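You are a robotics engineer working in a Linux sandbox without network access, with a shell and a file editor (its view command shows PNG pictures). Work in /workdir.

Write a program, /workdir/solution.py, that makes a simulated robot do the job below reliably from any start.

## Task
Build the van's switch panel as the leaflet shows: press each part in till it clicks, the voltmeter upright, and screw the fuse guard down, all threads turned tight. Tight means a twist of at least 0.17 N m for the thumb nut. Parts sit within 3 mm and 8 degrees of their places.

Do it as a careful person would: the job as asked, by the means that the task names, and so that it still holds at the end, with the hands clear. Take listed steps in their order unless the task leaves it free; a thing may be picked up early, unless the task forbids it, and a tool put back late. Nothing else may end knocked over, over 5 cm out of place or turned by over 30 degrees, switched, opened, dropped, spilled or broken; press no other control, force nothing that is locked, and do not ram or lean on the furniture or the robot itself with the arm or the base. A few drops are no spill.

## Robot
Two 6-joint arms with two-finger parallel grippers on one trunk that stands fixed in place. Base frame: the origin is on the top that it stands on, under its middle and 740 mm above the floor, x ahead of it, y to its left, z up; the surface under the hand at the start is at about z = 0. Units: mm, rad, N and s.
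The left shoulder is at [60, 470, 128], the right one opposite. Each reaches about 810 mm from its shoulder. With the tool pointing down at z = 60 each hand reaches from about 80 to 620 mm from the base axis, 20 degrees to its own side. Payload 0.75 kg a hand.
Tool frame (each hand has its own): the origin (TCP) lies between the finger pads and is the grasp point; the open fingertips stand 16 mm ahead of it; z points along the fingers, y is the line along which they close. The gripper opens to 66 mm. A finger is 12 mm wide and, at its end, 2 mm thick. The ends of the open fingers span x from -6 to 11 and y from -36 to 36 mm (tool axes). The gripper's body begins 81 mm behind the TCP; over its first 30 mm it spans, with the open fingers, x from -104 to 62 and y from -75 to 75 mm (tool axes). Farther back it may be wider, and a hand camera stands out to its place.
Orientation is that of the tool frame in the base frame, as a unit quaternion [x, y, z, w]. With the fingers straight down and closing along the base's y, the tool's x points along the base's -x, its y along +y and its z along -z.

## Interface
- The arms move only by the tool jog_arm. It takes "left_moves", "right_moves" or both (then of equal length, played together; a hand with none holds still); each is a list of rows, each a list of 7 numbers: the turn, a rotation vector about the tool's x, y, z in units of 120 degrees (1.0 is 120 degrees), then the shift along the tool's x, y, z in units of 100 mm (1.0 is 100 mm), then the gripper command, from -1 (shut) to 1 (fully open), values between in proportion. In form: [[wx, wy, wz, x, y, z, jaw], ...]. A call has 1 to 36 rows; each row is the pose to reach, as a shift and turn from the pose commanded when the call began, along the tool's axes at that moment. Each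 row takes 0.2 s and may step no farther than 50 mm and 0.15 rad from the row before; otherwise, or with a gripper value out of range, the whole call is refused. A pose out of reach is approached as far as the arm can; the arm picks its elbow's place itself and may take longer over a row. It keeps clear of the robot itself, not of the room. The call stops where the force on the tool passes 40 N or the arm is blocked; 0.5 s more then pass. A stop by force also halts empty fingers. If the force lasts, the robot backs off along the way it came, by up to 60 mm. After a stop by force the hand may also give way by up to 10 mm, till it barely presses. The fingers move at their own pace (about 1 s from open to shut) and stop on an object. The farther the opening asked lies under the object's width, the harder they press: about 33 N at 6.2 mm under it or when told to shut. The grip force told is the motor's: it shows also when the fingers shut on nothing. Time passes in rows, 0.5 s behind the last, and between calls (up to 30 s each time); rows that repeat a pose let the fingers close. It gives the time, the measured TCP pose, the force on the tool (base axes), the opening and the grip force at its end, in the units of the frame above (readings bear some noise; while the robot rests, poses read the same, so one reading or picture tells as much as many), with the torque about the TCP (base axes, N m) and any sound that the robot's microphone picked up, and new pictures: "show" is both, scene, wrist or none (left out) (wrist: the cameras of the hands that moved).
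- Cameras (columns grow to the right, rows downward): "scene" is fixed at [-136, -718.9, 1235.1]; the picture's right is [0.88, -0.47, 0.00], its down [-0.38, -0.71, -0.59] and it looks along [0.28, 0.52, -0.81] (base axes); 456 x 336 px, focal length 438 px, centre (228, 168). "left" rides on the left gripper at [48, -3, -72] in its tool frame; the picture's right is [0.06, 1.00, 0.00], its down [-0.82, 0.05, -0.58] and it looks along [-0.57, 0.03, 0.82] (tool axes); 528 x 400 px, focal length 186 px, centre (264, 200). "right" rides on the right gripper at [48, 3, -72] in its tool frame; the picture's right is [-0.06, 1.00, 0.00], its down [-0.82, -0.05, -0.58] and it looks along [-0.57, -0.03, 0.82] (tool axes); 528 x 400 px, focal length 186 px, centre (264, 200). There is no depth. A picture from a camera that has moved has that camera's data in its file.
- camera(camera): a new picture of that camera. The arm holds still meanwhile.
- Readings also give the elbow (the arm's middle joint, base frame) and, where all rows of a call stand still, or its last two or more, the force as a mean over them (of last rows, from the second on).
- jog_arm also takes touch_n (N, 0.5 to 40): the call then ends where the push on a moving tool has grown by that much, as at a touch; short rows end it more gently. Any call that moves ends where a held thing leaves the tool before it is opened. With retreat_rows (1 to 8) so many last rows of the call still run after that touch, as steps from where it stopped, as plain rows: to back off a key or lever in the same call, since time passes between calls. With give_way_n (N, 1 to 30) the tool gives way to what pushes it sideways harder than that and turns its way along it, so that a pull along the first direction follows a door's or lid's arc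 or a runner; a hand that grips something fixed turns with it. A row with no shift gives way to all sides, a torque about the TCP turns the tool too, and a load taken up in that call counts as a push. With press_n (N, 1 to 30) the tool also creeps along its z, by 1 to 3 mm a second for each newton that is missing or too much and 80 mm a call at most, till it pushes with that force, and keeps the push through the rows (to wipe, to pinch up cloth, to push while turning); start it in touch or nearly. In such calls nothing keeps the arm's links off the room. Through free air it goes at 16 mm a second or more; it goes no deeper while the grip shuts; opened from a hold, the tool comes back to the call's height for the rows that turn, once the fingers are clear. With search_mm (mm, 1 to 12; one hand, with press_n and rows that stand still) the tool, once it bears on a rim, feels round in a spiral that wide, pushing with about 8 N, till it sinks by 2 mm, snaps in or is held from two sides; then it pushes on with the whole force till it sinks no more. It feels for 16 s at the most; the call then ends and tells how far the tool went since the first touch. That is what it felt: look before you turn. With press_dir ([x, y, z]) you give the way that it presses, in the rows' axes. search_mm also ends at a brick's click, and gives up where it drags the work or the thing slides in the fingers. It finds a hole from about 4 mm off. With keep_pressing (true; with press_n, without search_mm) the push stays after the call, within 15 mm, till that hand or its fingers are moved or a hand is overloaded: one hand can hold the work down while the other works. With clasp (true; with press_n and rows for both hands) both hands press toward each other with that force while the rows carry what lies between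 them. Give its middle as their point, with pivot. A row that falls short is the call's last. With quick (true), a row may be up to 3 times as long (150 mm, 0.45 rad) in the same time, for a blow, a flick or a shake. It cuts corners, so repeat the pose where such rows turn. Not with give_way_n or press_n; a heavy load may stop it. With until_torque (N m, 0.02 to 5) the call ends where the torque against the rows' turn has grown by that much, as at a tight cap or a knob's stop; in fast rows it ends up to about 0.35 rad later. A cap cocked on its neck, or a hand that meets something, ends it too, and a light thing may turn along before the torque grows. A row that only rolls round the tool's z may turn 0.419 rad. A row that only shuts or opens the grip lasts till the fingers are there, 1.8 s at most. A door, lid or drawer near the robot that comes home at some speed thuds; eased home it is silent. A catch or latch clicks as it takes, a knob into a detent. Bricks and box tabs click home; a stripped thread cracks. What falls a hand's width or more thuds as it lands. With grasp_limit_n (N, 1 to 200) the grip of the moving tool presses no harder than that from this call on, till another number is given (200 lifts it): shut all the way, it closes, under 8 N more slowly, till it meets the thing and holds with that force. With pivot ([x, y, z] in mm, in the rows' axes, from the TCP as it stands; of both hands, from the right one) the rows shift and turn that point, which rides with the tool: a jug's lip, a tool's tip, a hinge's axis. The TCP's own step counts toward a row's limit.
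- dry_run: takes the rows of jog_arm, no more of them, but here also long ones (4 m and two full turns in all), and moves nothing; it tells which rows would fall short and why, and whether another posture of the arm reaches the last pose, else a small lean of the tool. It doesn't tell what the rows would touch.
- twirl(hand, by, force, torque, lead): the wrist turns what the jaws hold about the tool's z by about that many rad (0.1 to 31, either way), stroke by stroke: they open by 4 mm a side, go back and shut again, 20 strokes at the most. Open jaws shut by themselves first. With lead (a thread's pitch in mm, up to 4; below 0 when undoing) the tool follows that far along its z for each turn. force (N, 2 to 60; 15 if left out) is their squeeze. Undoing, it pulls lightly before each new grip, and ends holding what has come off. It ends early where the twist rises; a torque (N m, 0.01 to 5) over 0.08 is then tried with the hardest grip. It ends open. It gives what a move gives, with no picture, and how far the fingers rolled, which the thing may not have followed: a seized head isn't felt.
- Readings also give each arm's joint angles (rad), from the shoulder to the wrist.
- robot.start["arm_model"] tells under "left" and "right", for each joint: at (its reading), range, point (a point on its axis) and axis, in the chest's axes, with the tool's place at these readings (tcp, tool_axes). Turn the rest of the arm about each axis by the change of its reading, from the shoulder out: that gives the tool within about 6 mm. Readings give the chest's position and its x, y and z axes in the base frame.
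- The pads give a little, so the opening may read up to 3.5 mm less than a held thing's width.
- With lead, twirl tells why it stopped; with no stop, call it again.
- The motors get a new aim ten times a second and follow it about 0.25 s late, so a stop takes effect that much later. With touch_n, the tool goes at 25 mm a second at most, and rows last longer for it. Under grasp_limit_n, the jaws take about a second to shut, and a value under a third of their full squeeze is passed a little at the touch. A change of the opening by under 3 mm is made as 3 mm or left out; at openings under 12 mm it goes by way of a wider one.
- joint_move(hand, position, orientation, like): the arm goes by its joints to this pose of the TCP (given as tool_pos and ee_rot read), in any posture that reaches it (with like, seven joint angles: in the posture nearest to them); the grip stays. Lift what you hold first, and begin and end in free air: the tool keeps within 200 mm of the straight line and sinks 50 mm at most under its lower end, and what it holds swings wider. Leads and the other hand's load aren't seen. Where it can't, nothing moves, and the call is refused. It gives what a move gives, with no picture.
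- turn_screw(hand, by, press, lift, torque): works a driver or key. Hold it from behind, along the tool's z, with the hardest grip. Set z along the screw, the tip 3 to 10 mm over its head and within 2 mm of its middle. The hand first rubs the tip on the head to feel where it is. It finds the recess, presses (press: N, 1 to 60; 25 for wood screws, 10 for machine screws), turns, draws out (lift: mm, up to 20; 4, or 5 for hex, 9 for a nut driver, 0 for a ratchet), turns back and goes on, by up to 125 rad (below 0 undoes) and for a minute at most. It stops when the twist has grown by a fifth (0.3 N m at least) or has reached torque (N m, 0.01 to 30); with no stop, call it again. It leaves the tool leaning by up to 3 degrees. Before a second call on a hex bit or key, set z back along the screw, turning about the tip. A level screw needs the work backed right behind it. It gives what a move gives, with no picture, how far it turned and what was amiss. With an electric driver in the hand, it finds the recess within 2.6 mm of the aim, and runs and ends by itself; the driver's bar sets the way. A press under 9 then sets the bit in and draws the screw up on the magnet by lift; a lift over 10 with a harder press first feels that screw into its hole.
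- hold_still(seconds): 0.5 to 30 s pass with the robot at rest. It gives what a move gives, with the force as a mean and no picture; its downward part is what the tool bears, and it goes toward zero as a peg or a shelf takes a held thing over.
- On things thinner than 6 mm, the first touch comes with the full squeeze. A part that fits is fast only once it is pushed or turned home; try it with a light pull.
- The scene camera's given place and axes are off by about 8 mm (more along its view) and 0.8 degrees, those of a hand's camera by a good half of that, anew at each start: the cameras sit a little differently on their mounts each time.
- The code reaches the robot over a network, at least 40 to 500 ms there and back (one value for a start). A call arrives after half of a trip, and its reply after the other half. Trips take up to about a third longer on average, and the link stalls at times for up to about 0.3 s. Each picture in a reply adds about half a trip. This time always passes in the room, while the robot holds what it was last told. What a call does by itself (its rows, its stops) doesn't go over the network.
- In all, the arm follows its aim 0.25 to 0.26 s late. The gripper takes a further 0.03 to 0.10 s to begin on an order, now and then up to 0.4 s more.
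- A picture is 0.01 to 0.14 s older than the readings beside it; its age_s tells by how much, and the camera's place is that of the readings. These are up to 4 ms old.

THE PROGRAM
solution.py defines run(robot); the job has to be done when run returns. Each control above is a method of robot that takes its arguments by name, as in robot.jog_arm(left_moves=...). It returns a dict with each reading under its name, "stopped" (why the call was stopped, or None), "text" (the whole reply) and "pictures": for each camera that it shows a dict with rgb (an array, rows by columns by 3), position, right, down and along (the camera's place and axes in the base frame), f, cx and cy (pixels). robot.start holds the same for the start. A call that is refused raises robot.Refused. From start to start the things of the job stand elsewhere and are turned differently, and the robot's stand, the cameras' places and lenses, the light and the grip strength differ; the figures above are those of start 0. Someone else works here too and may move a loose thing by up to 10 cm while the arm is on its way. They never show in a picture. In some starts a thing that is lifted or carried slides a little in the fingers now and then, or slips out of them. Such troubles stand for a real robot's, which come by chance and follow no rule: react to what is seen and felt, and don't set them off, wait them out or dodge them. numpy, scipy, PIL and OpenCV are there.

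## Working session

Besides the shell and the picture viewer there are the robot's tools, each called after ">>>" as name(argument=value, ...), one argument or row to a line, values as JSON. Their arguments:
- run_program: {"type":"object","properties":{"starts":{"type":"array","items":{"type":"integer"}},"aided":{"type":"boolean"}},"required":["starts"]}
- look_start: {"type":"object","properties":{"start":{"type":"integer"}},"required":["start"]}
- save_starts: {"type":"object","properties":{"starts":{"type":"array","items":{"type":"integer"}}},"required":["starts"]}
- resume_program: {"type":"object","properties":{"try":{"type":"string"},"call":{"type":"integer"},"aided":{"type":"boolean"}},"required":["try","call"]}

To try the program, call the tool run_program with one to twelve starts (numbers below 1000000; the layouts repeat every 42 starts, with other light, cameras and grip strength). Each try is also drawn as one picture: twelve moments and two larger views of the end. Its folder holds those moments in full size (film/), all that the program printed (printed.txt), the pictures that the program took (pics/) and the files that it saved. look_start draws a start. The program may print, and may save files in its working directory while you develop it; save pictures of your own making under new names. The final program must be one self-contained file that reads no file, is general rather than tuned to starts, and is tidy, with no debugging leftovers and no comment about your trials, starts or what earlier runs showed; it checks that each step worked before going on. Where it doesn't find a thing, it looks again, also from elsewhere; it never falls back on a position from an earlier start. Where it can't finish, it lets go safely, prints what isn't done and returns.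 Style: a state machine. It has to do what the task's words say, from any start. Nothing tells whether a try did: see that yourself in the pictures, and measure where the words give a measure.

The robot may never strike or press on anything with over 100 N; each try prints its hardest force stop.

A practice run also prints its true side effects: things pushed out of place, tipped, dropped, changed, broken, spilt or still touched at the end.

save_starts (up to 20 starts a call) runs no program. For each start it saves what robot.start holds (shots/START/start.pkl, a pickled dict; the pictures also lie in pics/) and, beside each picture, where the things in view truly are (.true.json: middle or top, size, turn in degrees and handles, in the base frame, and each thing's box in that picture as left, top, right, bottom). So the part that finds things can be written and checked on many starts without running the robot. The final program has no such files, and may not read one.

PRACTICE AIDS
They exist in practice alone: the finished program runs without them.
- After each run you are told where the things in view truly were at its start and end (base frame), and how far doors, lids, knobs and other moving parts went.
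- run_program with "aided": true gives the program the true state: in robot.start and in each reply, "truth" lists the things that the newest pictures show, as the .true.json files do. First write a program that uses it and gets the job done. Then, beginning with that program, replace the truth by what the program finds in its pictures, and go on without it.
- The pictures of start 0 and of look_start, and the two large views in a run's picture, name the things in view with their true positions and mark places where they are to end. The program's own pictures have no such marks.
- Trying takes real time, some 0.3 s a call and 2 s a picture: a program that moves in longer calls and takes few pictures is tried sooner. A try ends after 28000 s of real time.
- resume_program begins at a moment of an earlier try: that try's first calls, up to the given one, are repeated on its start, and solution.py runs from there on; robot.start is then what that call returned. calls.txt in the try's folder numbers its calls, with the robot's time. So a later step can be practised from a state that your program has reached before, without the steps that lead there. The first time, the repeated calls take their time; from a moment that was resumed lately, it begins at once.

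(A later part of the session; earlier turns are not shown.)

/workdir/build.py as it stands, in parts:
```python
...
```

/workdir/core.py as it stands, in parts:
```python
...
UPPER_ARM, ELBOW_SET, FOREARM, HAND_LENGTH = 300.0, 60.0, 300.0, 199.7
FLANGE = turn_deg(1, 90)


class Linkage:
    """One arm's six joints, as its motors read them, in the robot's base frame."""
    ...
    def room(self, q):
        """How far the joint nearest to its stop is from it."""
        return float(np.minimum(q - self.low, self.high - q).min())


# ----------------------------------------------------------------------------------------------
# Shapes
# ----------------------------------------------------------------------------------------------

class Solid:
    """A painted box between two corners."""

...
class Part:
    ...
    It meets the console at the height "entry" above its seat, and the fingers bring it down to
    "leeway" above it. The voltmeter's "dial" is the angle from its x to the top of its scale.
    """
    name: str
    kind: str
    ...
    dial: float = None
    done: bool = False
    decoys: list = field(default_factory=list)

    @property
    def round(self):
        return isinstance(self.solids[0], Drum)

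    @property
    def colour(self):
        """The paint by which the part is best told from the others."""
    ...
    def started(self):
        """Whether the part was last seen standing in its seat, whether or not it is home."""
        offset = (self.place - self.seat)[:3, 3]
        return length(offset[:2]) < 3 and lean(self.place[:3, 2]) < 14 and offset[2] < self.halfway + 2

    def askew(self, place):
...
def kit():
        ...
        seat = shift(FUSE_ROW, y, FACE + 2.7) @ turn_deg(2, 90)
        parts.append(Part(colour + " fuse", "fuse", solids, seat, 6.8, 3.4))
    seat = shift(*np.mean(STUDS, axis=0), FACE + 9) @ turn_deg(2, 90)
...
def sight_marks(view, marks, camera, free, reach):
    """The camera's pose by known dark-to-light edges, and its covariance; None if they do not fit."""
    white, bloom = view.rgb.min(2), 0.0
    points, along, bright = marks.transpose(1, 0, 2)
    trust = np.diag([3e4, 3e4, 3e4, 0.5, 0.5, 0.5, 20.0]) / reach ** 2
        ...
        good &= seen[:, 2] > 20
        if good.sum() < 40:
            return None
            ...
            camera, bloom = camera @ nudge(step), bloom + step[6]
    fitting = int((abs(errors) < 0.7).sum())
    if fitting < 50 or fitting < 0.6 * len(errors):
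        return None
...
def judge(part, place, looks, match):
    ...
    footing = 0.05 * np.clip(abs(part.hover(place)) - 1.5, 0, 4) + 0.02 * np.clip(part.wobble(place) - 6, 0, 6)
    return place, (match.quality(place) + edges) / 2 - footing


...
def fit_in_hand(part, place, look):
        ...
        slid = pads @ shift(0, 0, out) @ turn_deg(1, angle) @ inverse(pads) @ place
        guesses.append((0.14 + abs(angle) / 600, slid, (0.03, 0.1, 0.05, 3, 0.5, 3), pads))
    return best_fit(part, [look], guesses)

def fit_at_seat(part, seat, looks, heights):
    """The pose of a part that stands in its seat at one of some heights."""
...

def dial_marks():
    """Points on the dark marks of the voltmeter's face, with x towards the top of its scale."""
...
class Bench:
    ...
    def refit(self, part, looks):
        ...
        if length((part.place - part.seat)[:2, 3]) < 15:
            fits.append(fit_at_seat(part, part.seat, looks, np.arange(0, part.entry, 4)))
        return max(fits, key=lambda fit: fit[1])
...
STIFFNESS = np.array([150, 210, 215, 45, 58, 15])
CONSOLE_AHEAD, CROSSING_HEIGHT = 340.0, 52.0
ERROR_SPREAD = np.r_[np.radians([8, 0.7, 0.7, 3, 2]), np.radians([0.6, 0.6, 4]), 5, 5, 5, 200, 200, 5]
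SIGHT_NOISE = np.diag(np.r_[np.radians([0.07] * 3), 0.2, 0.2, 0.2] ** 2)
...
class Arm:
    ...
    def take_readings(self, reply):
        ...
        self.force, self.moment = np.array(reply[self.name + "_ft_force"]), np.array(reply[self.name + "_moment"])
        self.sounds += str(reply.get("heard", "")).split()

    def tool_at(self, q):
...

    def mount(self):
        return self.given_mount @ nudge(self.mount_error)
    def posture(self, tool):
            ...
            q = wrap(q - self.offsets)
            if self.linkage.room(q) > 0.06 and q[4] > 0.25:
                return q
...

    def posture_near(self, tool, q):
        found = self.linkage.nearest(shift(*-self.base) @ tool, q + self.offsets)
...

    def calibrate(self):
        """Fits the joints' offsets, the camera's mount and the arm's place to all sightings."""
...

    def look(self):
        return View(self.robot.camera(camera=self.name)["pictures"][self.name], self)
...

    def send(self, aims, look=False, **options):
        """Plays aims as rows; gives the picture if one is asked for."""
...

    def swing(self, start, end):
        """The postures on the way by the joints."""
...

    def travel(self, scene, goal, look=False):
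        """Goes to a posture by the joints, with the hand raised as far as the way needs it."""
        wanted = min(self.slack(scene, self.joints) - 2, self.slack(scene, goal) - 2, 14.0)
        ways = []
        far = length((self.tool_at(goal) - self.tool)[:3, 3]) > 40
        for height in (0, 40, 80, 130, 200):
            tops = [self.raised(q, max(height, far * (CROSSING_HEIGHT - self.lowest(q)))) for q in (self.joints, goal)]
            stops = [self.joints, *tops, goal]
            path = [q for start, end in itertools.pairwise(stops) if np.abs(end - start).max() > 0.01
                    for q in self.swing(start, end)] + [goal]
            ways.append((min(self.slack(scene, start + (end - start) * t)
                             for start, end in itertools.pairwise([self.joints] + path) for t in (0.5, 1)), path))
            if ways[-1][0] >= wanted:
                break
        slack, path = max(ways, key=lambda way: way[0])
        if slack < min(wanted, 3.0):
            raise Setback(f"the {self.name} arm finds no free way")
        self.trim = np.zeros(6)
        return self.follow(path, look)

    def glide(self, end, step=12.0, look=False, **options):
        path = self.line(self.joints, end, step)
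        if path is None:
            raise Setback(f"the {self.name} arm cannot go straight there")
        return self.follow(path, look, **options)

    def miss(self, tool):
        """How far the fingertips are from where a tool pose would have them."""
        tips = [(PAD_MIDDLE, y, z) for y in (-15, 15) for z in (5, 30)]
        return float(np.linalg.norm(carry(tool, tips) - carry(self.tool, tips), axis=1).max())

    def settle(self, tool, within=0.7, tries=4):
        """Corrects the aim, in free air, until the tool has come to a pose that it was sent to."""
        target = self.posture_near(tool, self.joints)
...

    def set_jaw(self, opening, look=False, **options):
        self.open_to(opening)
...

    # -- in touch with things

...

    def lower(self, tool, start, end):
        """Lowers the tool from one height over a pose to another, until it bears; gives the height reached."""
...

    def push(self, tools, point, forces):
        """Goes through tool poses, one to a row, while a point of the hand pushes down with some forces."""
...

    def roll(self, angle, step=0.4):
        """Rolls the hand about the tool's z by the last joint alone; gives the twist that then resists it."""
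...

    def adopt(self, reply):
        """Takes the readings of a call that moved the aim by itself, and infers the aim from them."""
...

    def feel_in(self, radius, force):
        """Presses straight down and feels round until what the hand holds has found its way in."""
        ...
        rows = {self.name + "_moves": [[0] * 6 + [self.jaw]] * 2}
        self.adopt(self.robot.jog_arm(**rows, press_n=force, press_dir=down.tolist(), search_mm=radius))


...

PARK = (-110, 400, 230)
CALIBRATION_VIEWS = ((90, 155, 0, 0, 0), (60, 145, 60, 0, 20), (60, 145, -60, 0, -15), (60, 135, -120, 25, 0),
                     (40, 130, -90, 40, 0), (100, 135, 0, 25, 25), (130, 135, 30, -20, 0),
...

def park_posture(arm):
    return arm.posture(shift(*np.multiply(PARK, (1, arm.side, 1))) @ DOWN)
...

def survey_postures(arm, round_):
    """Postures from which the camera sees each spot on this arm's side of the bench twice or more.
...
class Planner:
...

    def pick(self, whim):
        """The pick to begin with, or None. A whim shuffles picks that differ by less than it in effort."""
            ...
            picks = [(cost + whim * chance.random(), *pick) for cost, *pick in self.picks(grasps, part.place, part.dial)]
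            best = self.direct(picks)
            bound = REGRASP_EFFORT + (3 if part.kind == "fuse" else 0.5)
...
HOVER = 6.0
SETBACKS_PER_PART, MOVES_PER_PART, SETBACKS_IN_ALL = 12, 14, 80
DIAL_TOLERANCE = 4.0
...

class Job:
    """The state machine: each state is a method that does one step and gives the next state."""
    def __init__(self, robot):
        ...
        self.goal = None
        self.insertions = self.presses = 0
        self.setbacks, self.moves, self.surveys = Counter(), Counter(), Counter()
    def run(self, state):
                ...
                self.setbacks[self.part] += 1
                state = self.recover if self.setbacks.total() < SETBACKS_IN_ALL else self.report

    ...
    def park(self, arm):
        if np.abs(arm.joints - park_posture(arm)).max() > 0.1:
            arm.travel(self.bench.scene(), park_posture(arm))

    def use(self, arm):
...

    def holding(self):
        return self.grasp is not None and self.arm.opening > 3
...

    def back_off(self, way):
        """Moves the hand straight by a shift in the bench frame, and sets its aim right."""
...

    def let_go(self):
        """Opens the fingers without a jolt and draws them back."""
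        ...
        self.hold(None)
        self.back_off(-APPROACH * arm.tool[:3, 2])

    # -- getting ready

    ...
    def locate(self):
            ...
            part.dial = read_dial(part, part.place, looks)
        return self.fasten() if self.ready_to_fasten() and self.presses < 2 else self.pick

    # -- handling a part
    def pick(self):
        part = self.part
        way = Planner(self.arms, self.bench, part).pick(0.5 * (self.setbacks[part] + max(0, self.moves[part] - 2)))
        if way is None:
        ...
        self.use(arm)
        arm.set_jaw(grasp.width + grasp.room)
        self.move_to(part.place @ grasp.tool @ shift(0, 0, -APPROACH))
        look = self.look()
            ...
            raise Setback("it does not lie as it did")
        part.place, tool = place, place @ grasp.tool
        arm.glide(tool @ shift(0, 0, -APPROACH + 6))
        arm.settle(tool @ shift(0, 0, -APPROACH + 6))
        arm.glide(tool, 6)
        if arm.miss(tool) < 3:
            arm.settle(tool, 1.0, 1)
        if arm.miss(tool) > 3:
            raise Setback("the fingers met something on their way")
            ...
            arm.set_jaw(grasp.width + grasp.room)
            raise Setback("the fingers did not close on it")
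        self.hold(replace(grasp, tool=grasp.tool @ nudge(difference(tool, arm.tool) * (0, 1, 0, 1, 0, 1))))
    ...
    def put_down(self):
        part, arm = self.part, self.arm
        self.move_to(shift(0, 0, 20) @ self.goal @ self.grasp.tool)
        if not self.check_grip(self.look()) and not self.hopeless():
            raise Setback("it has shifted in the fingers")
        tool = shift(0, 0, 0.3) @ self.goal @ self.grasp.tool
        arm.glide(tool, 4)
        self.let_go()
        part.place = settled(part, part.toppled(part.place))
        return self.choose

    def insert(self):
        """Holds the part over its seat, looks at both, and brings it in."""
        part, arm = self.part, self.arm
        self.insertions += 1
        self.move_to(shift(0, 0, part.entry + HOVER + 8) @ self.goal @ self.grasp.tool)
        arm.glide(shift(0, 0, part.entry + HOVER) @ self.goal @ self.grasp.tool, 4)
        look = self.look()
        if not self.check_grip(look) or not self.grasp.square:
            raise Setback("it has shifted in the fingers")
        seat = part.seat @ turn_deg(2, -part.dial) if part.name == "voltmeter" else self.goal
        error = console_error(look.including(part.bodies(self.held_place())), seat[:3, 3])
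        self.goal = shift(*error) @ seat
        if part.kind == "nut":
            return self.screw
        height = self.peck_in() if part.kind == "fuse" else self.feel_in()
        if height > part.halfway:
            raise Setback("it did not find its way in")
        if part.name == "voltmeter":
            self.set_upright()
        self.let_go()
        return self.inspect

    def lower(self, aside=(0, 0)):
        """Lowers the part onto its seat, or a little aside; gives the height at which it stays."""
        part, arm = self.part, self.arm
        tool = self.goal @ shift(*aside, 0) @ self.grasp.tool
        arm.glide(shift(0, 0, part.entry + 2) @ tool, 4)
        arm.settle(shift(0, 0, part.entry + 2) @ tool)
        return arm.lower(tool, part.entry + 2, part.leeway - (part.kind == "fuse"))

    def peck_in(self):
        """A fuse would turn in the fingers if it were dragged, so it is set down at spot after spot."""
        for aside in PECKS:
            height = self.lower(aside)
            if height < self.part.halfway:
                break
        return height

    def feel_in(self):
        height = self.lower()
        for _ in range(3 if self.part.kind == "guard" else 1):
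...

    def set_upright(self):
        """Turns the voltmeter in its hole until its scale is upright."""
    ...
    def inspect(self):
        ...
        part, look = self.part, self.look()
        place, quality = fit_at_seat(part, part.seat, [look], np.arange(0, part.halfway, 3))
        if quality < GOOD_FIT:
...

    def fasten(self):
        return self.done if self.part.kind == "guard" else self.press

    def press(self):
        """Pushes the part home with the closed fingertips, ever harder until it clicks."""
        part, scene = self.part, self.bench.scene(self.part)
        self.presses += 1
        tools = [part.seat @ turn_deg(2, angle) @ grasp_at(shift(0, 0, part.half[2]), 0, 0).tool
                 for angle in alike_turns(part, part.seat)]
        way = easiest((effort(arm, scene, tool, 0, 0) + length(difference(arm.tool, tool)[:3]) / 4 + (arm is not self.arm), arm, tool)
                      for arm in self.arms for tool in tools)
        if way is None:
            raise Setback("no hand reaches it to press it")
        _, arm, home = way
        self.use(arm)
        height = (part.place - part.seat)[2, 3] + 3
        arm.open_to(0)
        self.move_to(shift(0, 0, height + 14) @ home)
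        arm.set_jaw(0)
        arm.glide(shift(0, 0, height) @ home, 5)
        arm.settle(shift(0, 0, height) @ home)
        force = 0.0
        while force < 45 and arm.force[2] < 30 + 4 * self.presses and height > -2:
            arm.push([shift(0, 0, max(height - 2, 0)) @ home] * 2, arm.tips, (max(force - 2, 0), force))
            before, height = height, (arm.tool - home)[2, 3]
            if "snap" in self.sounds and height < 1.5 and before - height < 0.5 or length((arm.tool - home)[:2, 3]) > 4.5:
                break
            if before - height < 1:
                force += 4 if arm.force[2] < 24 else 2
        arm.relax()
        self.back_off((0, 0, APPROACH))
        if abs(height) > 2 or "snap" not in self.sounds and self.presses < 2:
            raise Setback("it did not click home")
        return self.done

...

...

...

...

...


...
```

```bash
cd /workdir && rm -rf src_v4 && cp -r src src_v4 && python3 - <<'E'
import re
def sub(path,old,new,count=1):
    s=open(path).read(); assert s.count(old)>=1,(path,old); assert count!=1 or s.count(old)==1,(path,old,s.count(old)); open(path,'w').write(s.replace(old,new))
A,B,D,E,S,F,G,H,J=[f'src/{n}.py' for n in('a_base','b_kit','d_view','e_find','e_survey','f_arm','g_look','h_plan','j_job')]
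# keep-out
sub(A,'''FLANGE = turn_deg(1, 90)
''','''FLANGE = turn_deg(1, 90)
FOOT_RADIUS = 103.0
HAND_BOX = np.array(list(itertools.product((-32, 0, 32), (-68, -34, 0, 34, 68), (-15, -120))))
''')
sub(A,'''        return float(np.minimum(q - self.low, self.high - q).min())
''','''        return float(np.minimum(q - self.low, self.high - q).min())

    def too_near_foot(self, q):
        """Whether the robot would hold the hand back from the foot of its own arm."""
        if q[2] < 2.2:
            return False
        x, y, z = (carry(self.tool(q), HAND_BOX) - self.shoulder).T
        return bool(((np.hypot(x, y) < FOOT_RADIUS) & (z < 10)).any())
''')
sub(F,'''if self.linkage.room(q) > 0.06 and q[4] > 0.25:''','''if self.linkage.room(q) > 0.06 and q[4] > 0.25 and not self.linkage.too_near_foot(q):''')
# rows
s=open(F).read()
a=s.index('    def send(self'); b=s.index('    def swing(self')
s=s[:a]+'''    def send(self, aims, look=False, row_turn=0.135, **options):
        """Plays aims as rows, one to a row or more where a row would be too long; gives a picture if asked."""
        queue = []
        for last, aim in itertools.pairwise([self.aim, *aims]):
            step = difference(self.linkage.tool(last), self.linkage.tool(aim))
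            count = int(max(length(step[:3]) / row_turn, length(step[3:]) / 45)) + 1
            queue += [last + (aim - last) * (i + 1) / count for i in range(count)]
        while queue:
            now, queue = queue[:ROWS_PER_CALL], queue[ROWS_PER_CALL:]
            start = self.linkage.tool(self.aim)
            steps = [difference(start, self.linkage.tool(aim)) for aim in now]
            rows = [np.r_[step[:3] / ROW_TURN, step[3:] / ROW_SHIFT, self.jaw].round(9).tolist() for step in steps]
            show = "wrist" if look and not queue else "none"
            self.take_readings(self.robot.jog_arm(**{self.name + "_moves": rows}, show=show, **options))
            self.aim = now[-1]
            #dev dev.short(self)
            if self.reply["stopped"]:
                self.aim = self.joints
                raise Setback(f"the {self.name} arm was stopped: {self.reply['stopped']}")
            if "out of reach" in self.reply["text"] and abs(self.joints - self.aim).max() > 0.05:
                self.reset_aim()
                raise Setback(f"the {self.name} arm fell short of its aim")
        return View(self.reply["pictures"][self.name], self) if look else None

    def follow(self, path, look=False):
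        """Goes through joint postures and comes to rest in the last."""
        aims = self.aims(path)
        return self.send(aims + aims[-1:] * (2 if look else 1), look)

'''+s[b:]
a=s.index('    def travel(self'); b=s.index('    def miss(self')
s=s[:a]+'''    def travel(self, scene, goal, look=False):
        """Goes to a posture by the joints, with the hand raised and led round as far as the way needs it."""
        wanted = min(self.slack(scene, self.joints) - 2, self.slack(scene, goal) - 2, 14.0)
        ways = []
        far = length((self.tool_at(goal) - self.tool)[:3, 3]) > 40
        for detour, height in itertools.product(([], [self.parked()]), (0, 40, 80, 130, 200)):
            first, last = (self.raised(q, max(height, far * (CROSSING_HEIGHT - self.lowest(q)))) for q in (self.joints, goal))
            stops = [self.joints, first, *detour, last, goal]
            path = [q for start, end in itertools.pairwise(stops) if np.abs(end - start).max() > 0.01
                    for q in self.swing(start, end)] + [goal]
            ways.append((min(self.slack(scene, start + (end - start) * t)
                             for start, end in itertools.pairwise([self.joints] + path) for t in (0.5, 1)), path))
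            if ways[-1][0] >= wanted:
                break
        slack, path = max(ways, key=lambda way: way[0])
        if slack < min(wanted, 3.0):
            raise Setback(f"the {self.name} arm finds no free way")
        self.trim = np.zeros(6)
        return self.follow(path, look)

    def glide(self, end, step=12.0):
        path = self.line(self.joints, end, step)
        if path is None:
            raise Setback(f"the {self.name} arm cannot go straight there")
        self.follow(path)

    def withdraw(self, way):
        """Moves the hand off by a shift in the bench frame, or else upwards, and sets its aim right."""
        path = self.line(self.joints, shift(*way) @ self.tool, 6)
        self.follow(path or self.swing(self.joints, self.raised(self.joints, length(way))))
        self.reset_aim()

'''+s[b:]
a=s.index('    def set_jaw(self'); b=s.index('    # -- in touch with things')
s=s[:a]+'''    def set_jaw(self, opening):
        self.open_to(opening)
        self.send([self.aim] * 2)

    def reset_aim(self, q=None):
        """Sets the aim in free air, to a posture or to stay put, by the one call that takes an absolute pose."""
        q = self.joints - self.sag(self.joints) if q is None else q
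        tool = self.linkage.tool(q)
        self.take_readings(self.robot.joint_move(
            hand=self.name, position=tool[:3, 3].tolist(), like=np.insert(q, 2, 0).tolist(),
            orientation=Rotation.from_matrix(tool[:3, :3]).as_quat().tolist()))
        self.aim, self.trim = q, np.zeros(6)

'''+s[b:]
a=s.index('    def roll(self'); b=s.index('    def adopt(self')
s=s[:a]+'''    def roll(self, angle, step=0.4, **options):
        """Rolls the hand about the tool's z by the last joint alone."""
        count = int(abs(angle) / step) + 1
        aims = [self.aim + np.eye(6)[5] * self.linkage.sense * angle * (i + 1) / count for i in range(count)]
        self.send(aims, row_turn=0.41, **options)

    def wound_back(self, tool):
        """A tool pose, turned about the upright through its origin until a whole stroke lies ahead of it."""
        q = self.posture(tool)
        if q is None:
            raise Setback(f"the {self.name} arm does not reach there")
        return turn(2, self.linkage.sense * q[5] + STROKE / 2)

'''+s[b:]
s=s.replace('''CONSOLE_AHEAD, CROSSING_HEIGHT = 340.0, 52.0
''','''CONSOLE_AHEAD, CROSSING_HEIGHT, PARK = 340.0, 52.0, (-110, 400, 230)
STROKE = 5.5
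''')
s=s.replace('''    def mount(self):''','''    @property
    def twist(self):
        """The torque that resists a roll of the hand."""
        return float(-self.moment @ self.tool[:3, 2])

    def mount(self):''')
s=s.replace('''    def posture_near(self, tool, q):''','''    def parked(self):
        return self.posture(shift(*np.multiply(PARK, (1, self.side, 1))) @ DOWN)

    def posture_near(self, tool, q):''')
a=s.index('    def wound_back(self'); b=s.index('    def adopt(self')
s=s[:a]+'''    def spare_roll(self, q):
        """By how much the hand can roll back from a posture, to have a whole stroke ahead of it."""
        return self.linkage.sense * q[5] + STROKE / 2

'''+s[b:]
open(F,'w').write(s)

# calibration
s=open(G).read()
s=s.replace('PARK = (-110, 400, 230)\n','')
a=s.index('def park_posture'); b=s.index('def survey_postures')
s=s[:a]+'''def learn_from(arm, view):
    """Finds the console anywhere in a view and adds it to the arm's sightings; tells whether that worked."""
    score, console = find_console(view)
    view.camera = inverse(console) @ view.camera
    if score < 0.4 or not arm.sight(view, 14):
        return False
    if len(arm.sightings) == 1:
        arm.base = arm.base - console[:3, 3]
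    arm.calibrate()
    return True


def calibrate_on_console(arm):
    """Finds the console from above, then looks at it from many postures to learn the arm's errors."""
    arm.sightings, views = [], []
    for x, y in ((-20, 90), (-50, 40), (-20, 160)):
        views.append(arm.follow(arm.swing(arm.joints, arm.posture(shift(x, arm.side * y, 230) @ DOWN)), look=True))
        if learn_from(arm, views[-1]):
            break
    else:
        raise Setback(f"the {arm.name} camera does not find the console")
    for y, z, yaw, sideways, ahead in CALIBRATION_VIEWS:
        q = arm.posture(shift(-15, arm.side * y, z) @ turn_deg(0, -arm.side * sideways) @ turn_deg(1, ahead)
                        @ turn_deg(2, arm.side * yaw) @ DOWN)
        if q is not None:
            views.append(arm.follow(arm.swing(arm.joints, q), look=True))
            learn_from(arm, views[-1])
    arm.sightings = []
    for view in views:
        view.camera = arm.tool_at(view.joints) @ arm.mount()
        arm.sight(view, 6)
    if len(arm.sightings) < 6 or arm.calibrate() > 2:
        raise Setback(f"the {arm.name} camera's views of the console do not agree")
    arm.find_finger_roll(views)


'''+s[b:]
open(G,'w').write(s)
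sub(D,'''    white, bloom = view.rgb.min(2), 0.0
''','''    white, bloom, enough = view.rgb.min(2), 0.0, min(45, len(marks) // 3)
''')
sub(D,'if good.sum() < 40:','if good.sum() < enough:')
sub(D,'''    fitting = int((abs(errors) < 0.7).sum())
    if fitting < 50 or fitting < 0.6 * len(errors):''','''    if (abs(errors) < 0.7).sum() < max(enough, 0.6 * len(errors)):''')
E
cat >> dev.py <<'E'
def short(arm):
    for k,v in arm.reply.items():
        if 'out of reach' in k: log('SHORT',k[:20],v,arm.joints-arm.aim)
E
python3 build.py && cat > t52.py <<'E'
"""offline calibration on recorded views"""
import sys,glob,numpy as np,core,dev,os
from core import *
from multiprocessing import Pool
def one(job):
    run,name=job
    try: d=dev.load(run)
    except Exception as e: return f'{run} no data'
    idx=[i for i,v in enumerate(d['views']) if v['arm']==name and 'calibrate' in v['tag']]
    if not idx: return f'{run} {name} none'
    idx=[i for i in idx if i-idx[0]==idx.index(i)][:10]
    cal=d['views'][idx[0]]['cal']; a=dev.arm_of(name,tuple(np.copy(c) for c in cal)); it=iter(idx+[idx[-1]]*3)
    def follow(path,look=False):
        v=dev.view(d,next(it),(a.offsets.copy(),a.mount_error.copy(),a.base.copy(),a.given_mount)); v.arm=a; return v
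    a.follow=follow
    try: calibrate_on_console(a); msg='ok'
    except Setback as e: msg=str(e)
    old=[v for v in d['views'] if v['arm']==name][-1]['cal']
    o5=a.offsets[5]
    return f"{run} {name} {msg} n{len(a.sightings)} {np.degrees(a.offsets)} {a.base} | old {np.degrees(old[0][5]):.2f} {old[2]}"
if __name__=='__main__':
    runs=[os.path.basename(r) for p in sys.argv[1:] for r in sorted(glob.glob(f'runs/{p}*'))]
    with Pool(2) as p:
        for r in p.imap(one,[(r,n) for r in runs for n in('left','right')]): print(r.replace('  ',' '))
E
time OMP_NUM_THREADS=1 python3 t52.py 022 024 | sed -E 's/  */ /g'
```

```text
022_start0 left ok n10 [-0.11 -0.18 -0.03 0.79 -0.68 2.34] [-341.71 21.68 -0.86] | old 2.35 [-341.71 21.68 -0.17]
022_start0 right ok n10 [ 0. 0.09 -0.06 -0.63 0.49 0.5 ] [-340.07 21.52 -0.89] | old 0.50 [-340.07 21.53 -0.22]
022_start1 left ok n10 [ 0.95 0.03 0.13 -3.7 -1.16 -3.43] [-344.65 16.42 -1.06] | old -3.43 [-344.83 16.41 -0.17]
022_start1 right ok n10 [ 0.67 -0.36 0.16 -1.24 1.29 -0.39] [-333.1 20.04 -1.7 ] | old -0.40 [-333.4 20.1 -0.89]
022_start10 left ok n9 [-0.82 0.04 0.13 1.8 0.97 -2.51] [-338.45 70.93 -0.2 ] | old -2.52 [-338.62 70.87 0.46]
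022_start10 right ok n10 [ 0.69 0.1 -0.22 -2.44 1.58 -1.12] [-336.14 72.94 -1.48] | old -1.11 [-336.28 72.95 -0.7 ]
022_start2 left ok n10 [ 0.41 0. 0.03 -1.52 1.23 1.78] [-335.69 18.33 -0.95] | old 1.77 [-335.88 18.26 -0.23]
022_start2 right ok n10 [ 0.26 -0.07 -0.01 -0.77 0.48 1.75] [-338.28 20.36 -0.78] | old 1.74 [-338.38 20.48 0.07]
022_start3 left ok n10 [ 0.91 0.62 -0.81 -3.65 -0.87 -1.27] [-348.25 15.94 -1.54] | old -1.30 [-348.63 15.62 -0.93]
022_start3 right ok n10 [ 0.13 -0.05 0.57 -1.92 -0.75 4.92] [-342.82 24.16 -0.07] | old 5.01 [-341.84 23.75 1.09]
022_start4 left ok n10 [-0.15 -0.33 0.38 0.54 -0.84 -2.85] [-340.9 -29.62 -0.83] | old -2.83 [-341.2 -29.63 0.03]
022_start4 right ok n10 [-0.41 0.08 -0.05 0.63 -0.87 1.51] [-344.43 -29.73 -0.37] | old 1.52 [-344.72 -29.74 0.51]
022_start5 left ok n10 [-0.18 -0.19 0.54 -0.1 0.2 0.25] [-338.5 18.93 0.12] | old 0.25 [-338.51 18.92 0.83]
022_start5 right ok n10 [ 1.34 -0.09 -0.31 -3.28 -2.21 -1.57] [-347.32 20.54 -2.18] | old -1.54 [-347.33 20.55 -1.5 ]
022_start7 left ok n10 [-0.93 -0.42 0.11 4.15 3.24 1.87] [-325.2 24.8 -1.11] | old 1.88 [-325.31 24.98 -0.3 ]
022_start7 right ok n10 [-0.22 0. -0.06 -0.02 -0.53 0.35] [-343.48 21.26 -1.2 ] | old 0.35 [-343.53 21.43 -0.42]
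022_start8 left ok n10 [ 0.06 -0.04 0.29 -0.99 1.02 -1.43] [-337.32 18.38 -0.27] | old -1.44 [-337.42 18.37 0.42]
022_start8 right ok n10 [-0.39 -0.52 0.31 1.77 1.27 3.81] [-333.07 18.16 -1.17] | old 3.82 [-333.16 18.17 -0.51]
022_start9 left ok n10 [-0.67 -0.5 0.19 2.75 1.75 -4.32] [-331.79 23.36 -1.51] | old -4.31 [-331.97 23.26 -0.65]
022_start9 right ok n10 [-0.87 -0.09 0.08 2.3 -0.06 -3.03] [-340.67 18.54 -0.4 ] | old -3.07 [-340.89 18.46 0.46]
024_start0 left ok n10 [-0.14 -0.22 -0. 0.78 -0.68 2.31] [-341.84 21.48 -1.05] | old 2.32 [-341.8 21.51 -1.01]
024_start0 right ok n10 [ 0.07 0.04 -0. -0.65 0.46 0.55] [-339.58 21.3 -0.76] | old 0.58 [-339.56 21.27 -0.74]
024_start1 left ok n10 [ 0.98 0.05 0.16 -3.69 -1.2 -3.41] [-344.42 16.66 -0.66] | old -3.41 [-344.65 16.63 -0.48]
024_start1 right ok n10 [ 0.64 -0.41 0.21 -1.27 1.32 -0.42] [-333.26 20.56 -1.89] | old -0.42 [-333.46 20.6 -1.76]
024_start10 left ok n9 [-0.8 0.08 0.06 1.8 1.01 -2.47] [-338.34 71.24 -0.19] | old -2.52 [-338.56 70.97 -0.14]
024_start10 right ok n10 [ 0.73 0.15 -0.32 -2.43 1.6 -1.12] [-336.19 72.46 -1.52] | old -1.12 [-336.28 72.45 -1.4 ]
024_start11 left ok n10 [ 0.34 -0.05 0.28 -1.77 -0.52 -0.2 ] [-341.88 17.48 -0.52] | old -0.20 [-342.09 17.47 -0.52]
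024_start11 right ok n10 [ 0.7 -0.22 0.44 -2.73 -0.51 1.19] [-341.06 23.22 -0.8 ] | old 1.19 [-341.28 23.25 -0.85]
024_start12 left ok n10 [-0.16 -0.25 0.21 0.69 -0.1 -5.97] [-339.13 20.91 -0.92] | old -5.96 [-339.18 20.92 -0.72]
024_start12 right ok n10 [ 0.3 0.06 -0.54 -0.63 2.84 -1.52] [-332.45 20.66 -2.96] | old -1.51 [-332.55 20.66 -2.76]
024_start2 left ok n10 [ 0.36 0.03 0.02 -1.52 1.22 1.76] [-336.12 18.13 -0.79] | old 1.75 [-336.19 18.25 -0.57]
024_start2 right ok n10 [ 0.31 -0.1 0.01 -0.79 0.49 1.76] [-338.02 20.21 -1.12] | old 1.77 [-338.13 20.31 -0.93]
024_start3 left ok n10 [ 0.84 0.65 -0.81 -3.64 -0.87 -1.31] [-348.75 15.66 -1.44] | old -1.30 [-348.72 15.7 -1.21]
024_start3 right ok n10 [ 0.11 -0.02 0.53 -1.94 -0.76 4.89] [-343.19 24.03 -0.14] | old 4.91 [-342.65 24.84 -0.44]
024_start4 left ok n10 [-0.14 -0.32 0.39 0.55 -0.86 -2.79] [-340.87 -29.57 -0.62] | old -2.79 [-341.13 -29.53 -0.42]
024_start4 right ok n10 [-0.43 0.05 -0.03 0.62 -0.86 1.48] [-344.6 -29.59 -0.47] | old 1.50 [-344.84 -29.62 -0.26]
024_start5 left ok n10 [-0.19 -0.18 0.43 -0.11 0.26 0.24] [-338.76 19.12 -0.35] | old 0.24 [-338.78 19.08 -0.4 ]
024_start5 right ok n10 [ 1.35 -0.04 -0.38 -3.26 -2.25 -1.61] [-347.58 20.07 -1.92] | old -1.59 [-347.57 20.08 -1.95]
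024_start7 left ok n10 [-0.91 -0.42 0.09 4.15 3.26 1.9 ] [-325. 24.81 -1.25] | old 1.89 [-325.12 24.96 -1.18]
024_start7 right ok n10 [-0.21 0.04 -0.09 -0.01 -0.52 0.36] [-343.45 21.08 -0.97] | old 0.36 [-343.5 21.25 -0.85]
024_start8 left ok n10 [ 0.09 -0.17 0.39 -1. 1.03 -1.41] [-336.84 18.03 -0.97] | old -1.41 [-336.91 18.06 -0.96]
024_start8 right ok n10 [-0.32 -0.51 0.27 1.79 1.28 3.85] [-332.66 17.62 -1.24] | old 3.85 [-332.8 17.68 -1.31]
024_start9 left ok n10 [-0.65 -0.5 0.16 2.77 1.78 -4.31] [-331.62 23.48 -1.88] | old -4.31 [-331.83 23.38 -1.67]
024_start9 right ok n10 [-0.86 -0.12 0.08 2.32 -0.04 -3.07] [-340.49 18.61 -0.71] | old -3.09 [-340.7 18.52 -0.51]
real	3m9.675s
user	5m43.629s
sys	0m27.940s
```

```bash
cd /workdir
for s in 0 1 8 10; do echo start $s; grep -E "twist" runs/024_start$s/log.txt | awk '{printf "%s:%s/%s ", substr($1,1,3),$3,$5} END{print ""}'; done
```

```text
start 0
gri:-0.02/-0.5 str:0.02/0.85 gri:0.06/0.13 str:0.04/0.76 gri:-0.03/-0.17 str:-0.011/0.56 gri:0.05/0.04 str:0.04/0.55 gri:-0.02/-0.03 str:0.06/0.75 gri:0.0/0.11 str:0.09/0.4 gri:0.03/-0.21 ste:0.3/0.66 ste:0.28/1.01 ste:0.3/0.66 ste:0.28/0.87 ste:0.27/1.12 ste:0.23/0.87 ste:0.23/0.8 gri:0.03/0.02 str:0.05/0.68 gri:-0.03/-0.13 str:0.06/0.88 gri:0.01/0.09 str:0.05/1.05 gri:0.06/-0.06 str:0.04/0.84 gri:-0.07/-0.26 str:0.05/1.04 gri:-0.03/-0.02 str:0.03/0.76 gri:-0.02/-0.02 str:0.19/0.52 gri:-0.041/-0.38 ste:0.131/0.38 ste:0.121/0.57 ste:0.2/0.77 ste:0.189/0.94 ste:0.21/1.09 ste:0.261/0.86 ste:0.25/1.04 ste:0.29/1.45 ste:0.31/1.14 ste:0.35/1.2 ste:0.39/1.41 ste:0.42/1.57 ste:0.36/1.19 ste:0.31/0.84 ste:0.16/0.88 ste:0.15/0.92 
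start 1
gri:0.01/-0.09 str:0.04/0.66 gri:-0.0/0.14 str:0.03/0.54 gri:-0.05/-0.12 str:0.04/0.91 gri:0.04/0.09 str:0.06/0.69 gri:0.03/0.08 str:0.05/0.74 gri:-0.01/-0.33 str:0.07/0.68 gri:-0.03/0.05 
start 8
gri:-0.0/-0.27 str:0.06/1.13 gri:-0.02/-0.39 str:0.08/0.59 gri:0.01/-0.35 str:0.08/0.17 gri:-0.01/-0.16 str:0.04/0.88 gri:-0.01/-0.19 str:0.04/0.91 gri:-0.04/-0.42 str:0.16/1.05 gri:-0.05/-0.72 ste:0.11/0.24 ste:0.14/0.28 ste:0.07/0.32 ste:0.05/0.27 ste:0.09/0.43 ste:0.04/0.26 ste:0.18/0.84 
start 10
gri:0.08/0.16 str:0.04/0.65 gri:-0.01/0.16 str:0.02/0.9 gri:-0.03/-0.01 str:0.03/0.6 gri:0.05/-0.05 str:0.07/0.76 gri:-0.02/-0.0 str:0.01/0.53 gri:0.069/0.23 str:0.14/0.84 gri:0.13/0.43 ste:0.31/0.77 ste:0.27/0.9 ste:0.28/1.02 ste:0.22/1.0 ste:0.191/0.52 ste:0.27/0.62 ste:0.249/0.66 gri:-0.011/0.0 str:0.061/0.93 gri:-0.009/0.27 str:0.05/0.98 gri:-0.03/-0.52 str:0.05/0.64 gri:-0.01/-0.03 str:0.03/0.79 gri:0.05/0.34 str:0.061/0.84 gri:-0.02/-0.36 str:0.25/1.3 gri:-0.08/-0.35 ste:0.16/0.8 ste:0.17/0.86 ste:0.21/0.77 ste:0.16/1.01 ste:0.06/0.37 ste:0.13/0.33 ste:0.1/0.66 ste:0.11/0.77 ste:0.2/0.62 ste:0.26/1.18 ste:0.29/1.13 ste:0.34/1.15 ste:0.321/1.07 ste:0.3/1.27 ste:0.28/0.96 ste:0.131/0.7 
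```

```bash
cd /workdir && grep -hE "^(land|turned|pull)" runs/024_start{0,1,8,10}/log.txt | sed -E 's/  */ /g'; grep -h "^push" runs/024_start2/log.txt | head -24 | sed -E 's/  */ /g'
```

```text
land [ 0.67 -0.33 6.38] [ 0.8 0. 11.3]
turned [ 0.83 -0.18 5.64] [ 3.1 -6. 1.3] [ 0.18 -0.06 0.06]
pull [-0.2 -0.38 6.05] [ 1.7 -2.3 -8.9]
land [ 0.29 -0.37 5.57] [1.2 1.5 9.1]
turned [ 0.75 -0.47 4.65] [3.7 5.3 0.3] [ 0.03 -0.04 0.04]
pull [-0.54 0.46 5.57] [ 0.3 2.8 -14.6]
land [-0.2 -0.25 5.28] [ 0. -0.6 11.4]
turned [ 0.25 -0.15 4.35] [ 0.8 -2. 5. ] [-0.04 -0.01 0.06]
pull [-0.34 0.07 4.65] [ 0.6 -1.8 -9.1]
land [-0.43 1.09 5.16] [-0.2 0.3 7.2]
turned [-0.65 0.47 4.25] [-4. 5.6 4.6] [-0.01 0.02 0.07]
pull [-0.61 0.41 4.46] [-0.8 1.2 -7. ]
land [-0.38 0.6 4.79] [ 0.4 -0.9 6.2]
turned [-0.82 0.57 4. ] [-3.3 5.8 4.1] [ 0.07 -0.06 0.05]
pull [-0.71 0.57 4.1 ] [-0.2 1.4 -7. ]
land [0.27 0.05 6.31] [-0.6 -1.5 10.3]
turned [0.18 0.36 5.13] [0.8 0.4 5. ] [-0.08 0.15 0.04]
pull [-0.3 0.69 6.19] [ 0.7 1. -10.8]
```

```bash
cd /workdir && python3 - <<'E'
def sub(path,old,new,count=1):
    s=open(path).read(); assert s.count(old)>=1,(path,old); assert count!=1 or s.count(old)==1,(path,old,s.count(old)); open(path,'w').write(s.replace(old,new))
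def between(path,start,end,new):
    s=open(path).read(); a=s.index(start); b=s.index(end,a); open(path,'w').write(s[:a]+new+s[b:])
A,B,D,E,S,F,G,H,J=[f'src/{n}.py' for n in('a_base','b_kit','d_view','e_find','e_survey','f_arm','g_look','h_plan','j_job')]
# kit
sub(B,'''    done: bool = False
    decoys: list = field(default_factory=list)
''','''    done: bool = False
    tumbled: bool = False
    decoys: list = field(default_factory=list)
    picks: list = field(default_factory=list)
''')
sub(B,'''    "leeway" above it. The voltmeter's "dial" is the angle from its x to the top of its scale.
''','''    "leeway" above it. The voltmeter's "dial" is the angle from its x to the top of its scale.
    "decoys" are spots where it was sought in vain, "picks" the tool poses that were tried on it.
''')
sub(B,'"fuse", solids, seat, 6.8, 3.4))','"fuse", solids, seat, 6.8, 5.5))')
sub(E,'''    return place, (match.quality(place) + edges) / 2 - footing
''','''    unlikely = 0.08 * (part.round and not part.tumbled and place[2, 2] < -0.3)
    return place, (match.quality(place) + edges) / 2 - footing - unlikely
''')
sub(E,'''guesses.append((0.14 + abs(angle) / 600,''','''guesses.append(((0.25 if part.kind == "fuse" else 0.14) + abs(angle) / 600,''')
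between(E,'def fit_at_seat(','def dial_marks','''def fit_at_seat(part, looks):
    """The pose of a part that stands in its seat, and the fit's quality. A fuse may lean there."""
    guesses = [(0, shift(0, 0, height) @ part.seat, (0.04, 0.04, 0.02, 0.7, 0.7, 2), part.seat)
               for height in np.arange(0, part.halfway + 2, 3)]
    if part.kind == "fuse":
        tips = shift(0, 0, part.leeway - part.half[2]) @ part.seat
        guesses = guesses[:1] + [(0, tips @ turn_deg(0, angle) @ shift(0, 0, part.half[2]), (0.1, 0.03, 0.03, 0.7, 0.4, 0.5), tips)
                                 for angle in (0, -14, 14)]
    return best_fit(part, looks, guesses)


''')
sub(S,'fit_at_seat(part, part.seat, looks, np.arange(0, part.entry, 4))','fit_at_seat(part, looks)')
sub(B,'''        offset = (self.place - self.seat)[:3, 3]
        return length(offset[:2]) < 3 and lean(self.place[:3, 2]) < 14 and offset[2] < self.halfway + 2
''','''        foot = carry(self.place, (0, 0, -self.half[2])) - carry(self.seat, (0, 0, -self.half[2]))
        return length(foot[:2]) < 3 and lean(self.place[:3, 2]) < 20 and foot[2] < self.halfway + 2
''')
# planner
between(H,'    def pick(self, whim):','            best = self.direct(picks)','''    def fresh(self, picks):
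        """Picks made dearer for each like one that was tried on the part, and dropped after two."""
        for cost, arm, grasp, alike, dial in picks:
            steps = [difference(tool, alike @ grasp.tool) for tool in self.part.picks]
            tries = sum(length(step[:3]) < 0.3 and length(step[3:]) < 20 for step in steps)
            if tries < 3:
                yield cost + 1.5 * tries ** 2, arm, grasp, alike, dial

    def pick(self):
        """The pick to begin with, or None."""
        part = self.part
        for grasps in (self.grasps, makeshift_grasps(part)):
            picks = list(self.fresh(self.picks(grasps, part.place, part.dial)))
''')
sub(H,'and dropped after two.','and dropped after three.')
# arm
between(F,'    def lower(self','    def push(self','''    def lower(self, tool, heights):
        """Lowers the tool through some heights over a pose until it bears; gives the height reached."""
        for wanted in heights:
            self.glide(shift(0, 0, wanted) @ tool, 2.5)
            height = (self.tool - tool)[2, 3]
            #dev log('lower', round(wanted, 1), (self.tool - tool)[:3, 3], self.force)
            if height > wanted + 1.8:
                break
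        return height

    def comes_free(self):
        """Pulls lightly upwards; tells whether the hand, with what it holds, follows."""
        start = self.tool
        self.glide(shift(0, 0, 3.5) @ start, 2)
        #dev log('pull', (self.tool - start)[:3, 3], self.force)
        return (self.tool - start)[2, 3] > 2.1

''')
sub(F,'''                self.aim = self.joints
                raise Setback(f"the {self.name} arm was stopped: {self.reply['stopped']}")
''','''                self.adopt(self.reply)
                if "until_torque" in options:
                    return None
                raise Setback(f"the {self.name} arm was stopped: {self.reply['stopped']}")
''')
sub(F,'''        self.sounds += str(reply.get("heard", "")).split()
''','''        self.sounds += str(reply.get("heard", "")).split()
''')
sub(F,'self.adopt(self.reply)','self.infer_aim()')
between(F,'    def adopt(self','    def feel_in','''    def wrench(self, wanted):
        """Rolls on in small steps until a twist resists the hand; gives the most that did over two steps."""
        twists, most = [0.0], 0.0
        while len(twists) < 13 and most < wanted:
            self.roll(0.05)
            twists.append(self.twist)
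            most = max(most, np.mean(twists[-2:]))
        #dev log('wrench', np.round(twists[1:], 2), self.force, self.opening)
        return most

    def infer_aim(self):
        """Takes the aim from the readings, after a call that has stopped or has moved it by itself."""
        self.aim = self.joints
        if "commanded pose is now the measured one" not in self.reply["text"]:
            #dev log('AIM UNKNOWN', self.reply['stopped'])
            self.aim = self.joints - self.sag(self.joints) - self.give(self.joints, self.tool[:3, 3], self.force)

''')
sub(F,'''        self.adopt(self.robot.jog_arm(**rows, press_n=force, press_dir=down.tolist(), search_mm=radius))
''','''        self.take_readings(self.robot.jog_arm(**rows, press_n=force, press_dir=down.tolist(), search_mm=radius))
        self.infer_aim()
''')
# job
between(J,'SETBACKS_PER_PART, MOVES','class Job','''SETBACKS_PER_PART, MOVES_PER_PART = 14, 14
DIAL_TOLERANCE = 4.0
STROKES, NUT_OPENING = 22, 35.0
# Twists as the wrist reads them, its own friction included: a nut has seated, it is tight, it is amply so.
SNUG, TIGHT, AMPLY_TIGHT = 0.14, 0.23, 0.3


''')
sub(J,'''state = self.recover if self.setbacks.total() < SETBACKS_IN_ALL else self.report''','''state = self.recover if self.setbacks[self.part] < SETBACKS_PER_PART + 6 else self.report''')
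sub(J,'''        if np.abs(arm.joints - park_posture(arm)).max() > 0.1:
            arm.travel(self.bench.scene(), park_posture(arm))
''','''        if np.abs(arm.joints - arm.parked()).max() > 0.1:
            arm.travel(self.bench.scene(), arm.parked())
''')
sub(J,'park_posture(arm)','arm.parked()',2)
sub(J,'''    def look(self):''','''    def handiest(self, tools, opening):
        """Of some tool poses, the one that an arm takes with least effort; that arm becomes the working one."""
        scene = self.bench.scene(self.part)
        way = easiest((effort(arm, scene, tool, opening, 0) + length(difference(arm.tool, tool)[:3]) / 4 + (arm is not self.arm), arm, tool)
                      for arm in self.arms for tool in tools)
        if way is None:
            raise Setback("no hand reaches it in its seat")
        self.use(way[1])
        return way[2]

    def look(self):''')
sub(J,'''    def holding(self):''','''    def at_goal(self, height, angle=0.0):
        """The tool pose that holds the part at a height above its goal, screwed on by an angle."""
        return shift(0, 0, height) @ self.goal @ turn(2, -angle) @ self.grasp.tool

    def holding(self):''')
between(J,'    def back_off(self','    def let_go','')
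sub(J,'self.back_off(-APPROACH * arm.tool[:3, 2])\n\n    # -- getting','arm.withdraw(-APPROACH * arm.tool[:3, 2])\n\n    # -- getting')
sub(J,'''        return self.fasten() if self.ready_to_fasten() and self.presses < 2 else self.pick
''','''        sunk = (part.place - part.seat)[2, 3] < min(3, part.leeway)
        return self.fasten() if self.ready_to_fasten() and (self.fastenings < 2 or sunk) else self.pick
''')
sub(J,'self.presses','self.fastenings',2)
sub(J,'''.pick(0.5 * (self.setbacks[part] + max(0, self.moves[part] - 2)))''','.pick()')
sub(J,'''        part.place, tool = place, place @ grasp.tool
''','''        part.place, tool = place, place @ grasp.tool
        part.picks.append(tool)
''')
sub(J,'''        if arm.miss(tool) < 3:
            arm.settle(tool, 1.0, 1)
''','''        if arm.miss(tool) < 5:
            arm.settle(tool, 1.2, 2)
''')
sub(J,'''            arm.set_jaw(grasp.width + grasp.room)
            raise Setback("the fingers did not close on it")''','''            raise Setback("the fingers did not close on it")''')
sub(J,'''        self.move_to(shift(0, 0, 20) @ self.goal @ self.grasp.tool)''','''        self.move_to(self.at_goal(20))''')
sub(J,'''        tool = shift(0, 0, 0.3) @ self.goal @ self.grasp.tool
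        arm.glide(tool, 4)
        #dev log('put', (arm.tool - tool)[:3, 3], arm.force)
''','''        arm.glide(self.at_goal(0.3), 4)
        #dev log('put', (arm.tool - self.at_goal(0))[:3, 3], arm.force)
''')
between(J,'    def insert(self):','    def set_upright','''    def insert(self):
        """Holds the part over its seat, looks at both, and brings it in."""
        part, arm = self.part, self.arm
        self.insertions += 1
        if part.kind == "nut":
            self.goal = self.goal @ turn(2, arm.spare_roll(self.at_goal(part.leeway)))
        self.move_to(self.at_goal(part.entry + HOVER + 8))
        arm.glide(self.at_goal(part.entry + HOVER), 4)
        look = self.look()
        if not self.check_grip(look) or not self.grasp.square:
            raise Setback("it has shifted in the fingers")
        seat = part.seat @ turn_deg(2, -part.dial) if part.name == "voltmeter" else self.goal
        error = console_error(look.including(part.bodies(self.held_place())), seat[:3, 3])
        #dev log('console', error)
        self.goal = shift(*error) @ seat
        if part.kind == "nut":
            return self.screw
        if part.kind == "fuse":
            self.land()
        elif self.feel_in() > part.halfway:
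            raise Setback("it did not find its way in")
        if part.name == "voltmeter":
            self.set_upright()
        self.let_go()
        return self.inspect

    def lower(self, heights):
        """Lowers the part in line with its seat until it bears; gives the height at which it stays."""
        self.arm.glide(self.at_goal(self.part.entry + 3), 4)
        self.arm.settle(self.at_goal(self.part.entry + 3))
        return self.arm.lower(self.at_goal(0), heights)

    def land(self):
        """Sets a fuse on its clips or a nut on its thread, in steps so small that it is not forced askew."""
        return self.lower(self.part.leeway - np.arange(-1, 5.1, 1.2))

    def feel_in(self):
        """Lowers a part that fits loosely at first, and feels for its way in if it bears too early."""
        part = self.part
        height = self.lower([part.entry - 2.5, *np.arange(part.entry - 5, part.leeway, -4), part.leeway])
        for _ in range(3 if part.kind == "guard" else 1):
            if height > part.halfway:
                self.arm.feel_in(4, 10)
                #dev dev.reply(self.arm, difference(self.goal, self.held_place()))
                self.check_grip(self.look())
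                height = (self.held_place() - self.goal)[2, 3]
        return height

''')
sub(J,'fit_at_seat(part, part.seat, [look], np.arange(0, part.halfway, 3))','fit_at_seat(part, [look])')
between(J,'    def fasten(self):','    def done(self):','''    def fasten(self):
        return {"guard": self.done, "nut": self.tighten}.get(self.part.kind, self.press)

    def press(self):
        """Pushes the part home with the closed fingertips, ever harder until it clicks."""
        part = self.part
        self.fastenings += 1
        top = shift(0, 0, part.half[2])
        home = self.handiest([part.seat @ turn_deg(2, angle) @ grasp_at(top, 0, 0).tool
                              for angle in alike_turns(part, part.seat)], 0)
        arm, aside = self.arm, (part.place @ top - part.seat @ top)[:2, 3]
        height = max((part.place - part.seat)[2, 3], part.leeway) + 3
        arm.open_to(0)
        self.move_to(shift(*aside, height + 14) @ home)
        arm.set_jaw(0)
        arm.glide(shift(*aside, height) @ home, 5)
        arm.settle(shift(*aside, height) @ home)
        force = 0.0
        while force < 45 and arm.force[2] < 30 + 4 * min(self.fastenings, 2) and height > -2:
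            arm.push([shift(*aside, max(height - 2, 0)) @ home] * 2, arm.tips, (max(force - 2, 0), force))
            drift, sunk, height = (arm.tool - home)[:2, 3], height - (arm.tool - home)[2, 3], (arm.tool - home)[2, 3]
            #dev log('push', force, (arm.tool - home)[:3, 3], aside, arm.force, arm.sounds)
            if "snap" in self.sounds and height < 1.5 and sunk < 0.5 or length(drift) > 6:
                break
            aside = np.clip(aside - 0.7 * (drift - np.clip(drift, -1, 1)), -5, 5)
            if sunk < 1:
                force += 4 if arm.force[2] < 24 else 2
        arm.relax()
        arm.withdraw((0, 0, APPROACH))
        if abs(height) > 2 or "snap" not in self.sounds and self.fastenings < 2:
            raise Setback("it did not click home")
        return self.done

    def screw(self):
        """Sets the nut on its stud, gives it most of a turn, and tries whether the thread holds it."""
        arm, height = self.arm, self.land()
        arm.push([self.at_goal(height - 0.5 - angle / (2 * np.pi), angle) for angle in np.linspace(0, STROKE, 45)],
                 self.goal[:3, 3], 3)
        #dev log('turned', (self.held_place() - self.goal)[:3, 3], arm.force, arm.twist)
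        height = (self.held_place() - self.goal)[2, 3]
        if arm.comes_free():
            raise Setback("the thread has not taken it")
        self.let_go()
        self.part.place = shift(0, 0, height) @ self.goal
        return self.tighten

    def regrip(self, tool):
        """Lets go of the nut, rolls the hand back and takes the nut anew."""
        arm = self.arm
        arm.set_jaw(NUT_OPENING)
        arm.roll(-arm.spare_roll(arm.tool))
        arm.glide(tool, 6)
        arm.settle(tool)
        arm.set_jaw(0)
        if abs(arm.opening - 2 * self.part.half[0]) > 4:
            raise Setback("the fingers did not close on it")

    def tighten(self):
        """Runs the nut down its stud stroke by stroke, and twists it tight once it has seated."""
        part = self.part
        self.fastenings += 1
        spot = shift(*part.place[:2, 3], part.seat[2, 3] + FINGERTIP - 1)
        tool = self.handiest([spot @ turn_deg(2, yaw) @ DOWN for yaw in range(0, 360, 45)], NUT_OPENING)
        arm, tool = self.arm, tool @ turn(2, -self.arm.spare_roll(tool))
        arm.set_jaw(NUT_OPENING)
        self.move_to(shift(0, 0, APPROACH) @ tool)
        twist, wanted = 0.0, AMPLY_TIGHT
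        for _ in range(STROKES):
            self.regrip(tool)
            if twist < SNUG:
                arm.roll(STROKE, 0.2, until_torque=0.12)
                twist = SNUG if arm.reply["stopped"] else arm.twist
                #dev log('stroke', arm.reply['stopped'], round(arm.twist, 2), round(arm.joints[5], 2), (arm.tool - tool)[:3, 3], arm.force, arm.sounds)
            elif (twist := arm.wrench(wanted)) >= wanted:
                arm.set_jaw(NUT_OPENING)
                arm.withdraw((0, 0, APPROACH))
                #dev dev.fit('tight', part, part.seat, self.look(), twist)
                return self.done
            elif twist > SNUG:
                wanted = max(wanted - 0.02, TIGHT)
        raise Setback("it has not come tight")

''')
between(J,'    def recover(self):','    def finish(self):','''    def recover(self):
        """Gets the hand clear, with the part if it still holds it and its seat does not."""
        part, arm = self.part, self.arm
        if self.bench is None:
            return self.calibrate if self.setbacks[None] < 3 else self.report
        arm.relax()
        arm.pause(1.5)
        if self.grasp is not None:
            held = replace(part, place=self.held_place())
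            if not self.holding():
                part.place, part.tumbled = held.place if held.started else settled(part, held.place), True
                self.hold(None)
            elif held.started and not arm.comes_free():
                self.let_go()
        if not self.holding() and arm.jaw == -1 and arm.opening > 3:
            arm.set_jaw(arm.opening + FINGER_ROOM)
        if arm.lowest(arm.joints) < FACE + 30:
            arm.withdraw((0, 0, LIFT) if self.holding() else -APPROACH * arm.tool[:3, 2])
        arm.reset_aim()
        return self.decide if self.holding() else self.choose

''')
sub(F,'''    def spare_roll(self, q):
        """By how much the hand can roll back from a posture, to have a whole stroke ahead of it."""
        return self.linkage.sense * q[5] + STROKE / 2
''','''    def spare_roll(self, tool):
        """By how much the hand can roll back from a pose, to have a whole stroke ahead of it."""
        return self.linkage.sense * wrap(self.posture_near(tool, self.joints)[5]) + STROKE / 2
''')
E
grep -n "back_off\|park_posture\|PECKS" src/*.py; python3 build.py full && python3 -c "import core" && python3 -m pyflakes core.py 2>/dev/null | head
```

```text
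(no output)
```

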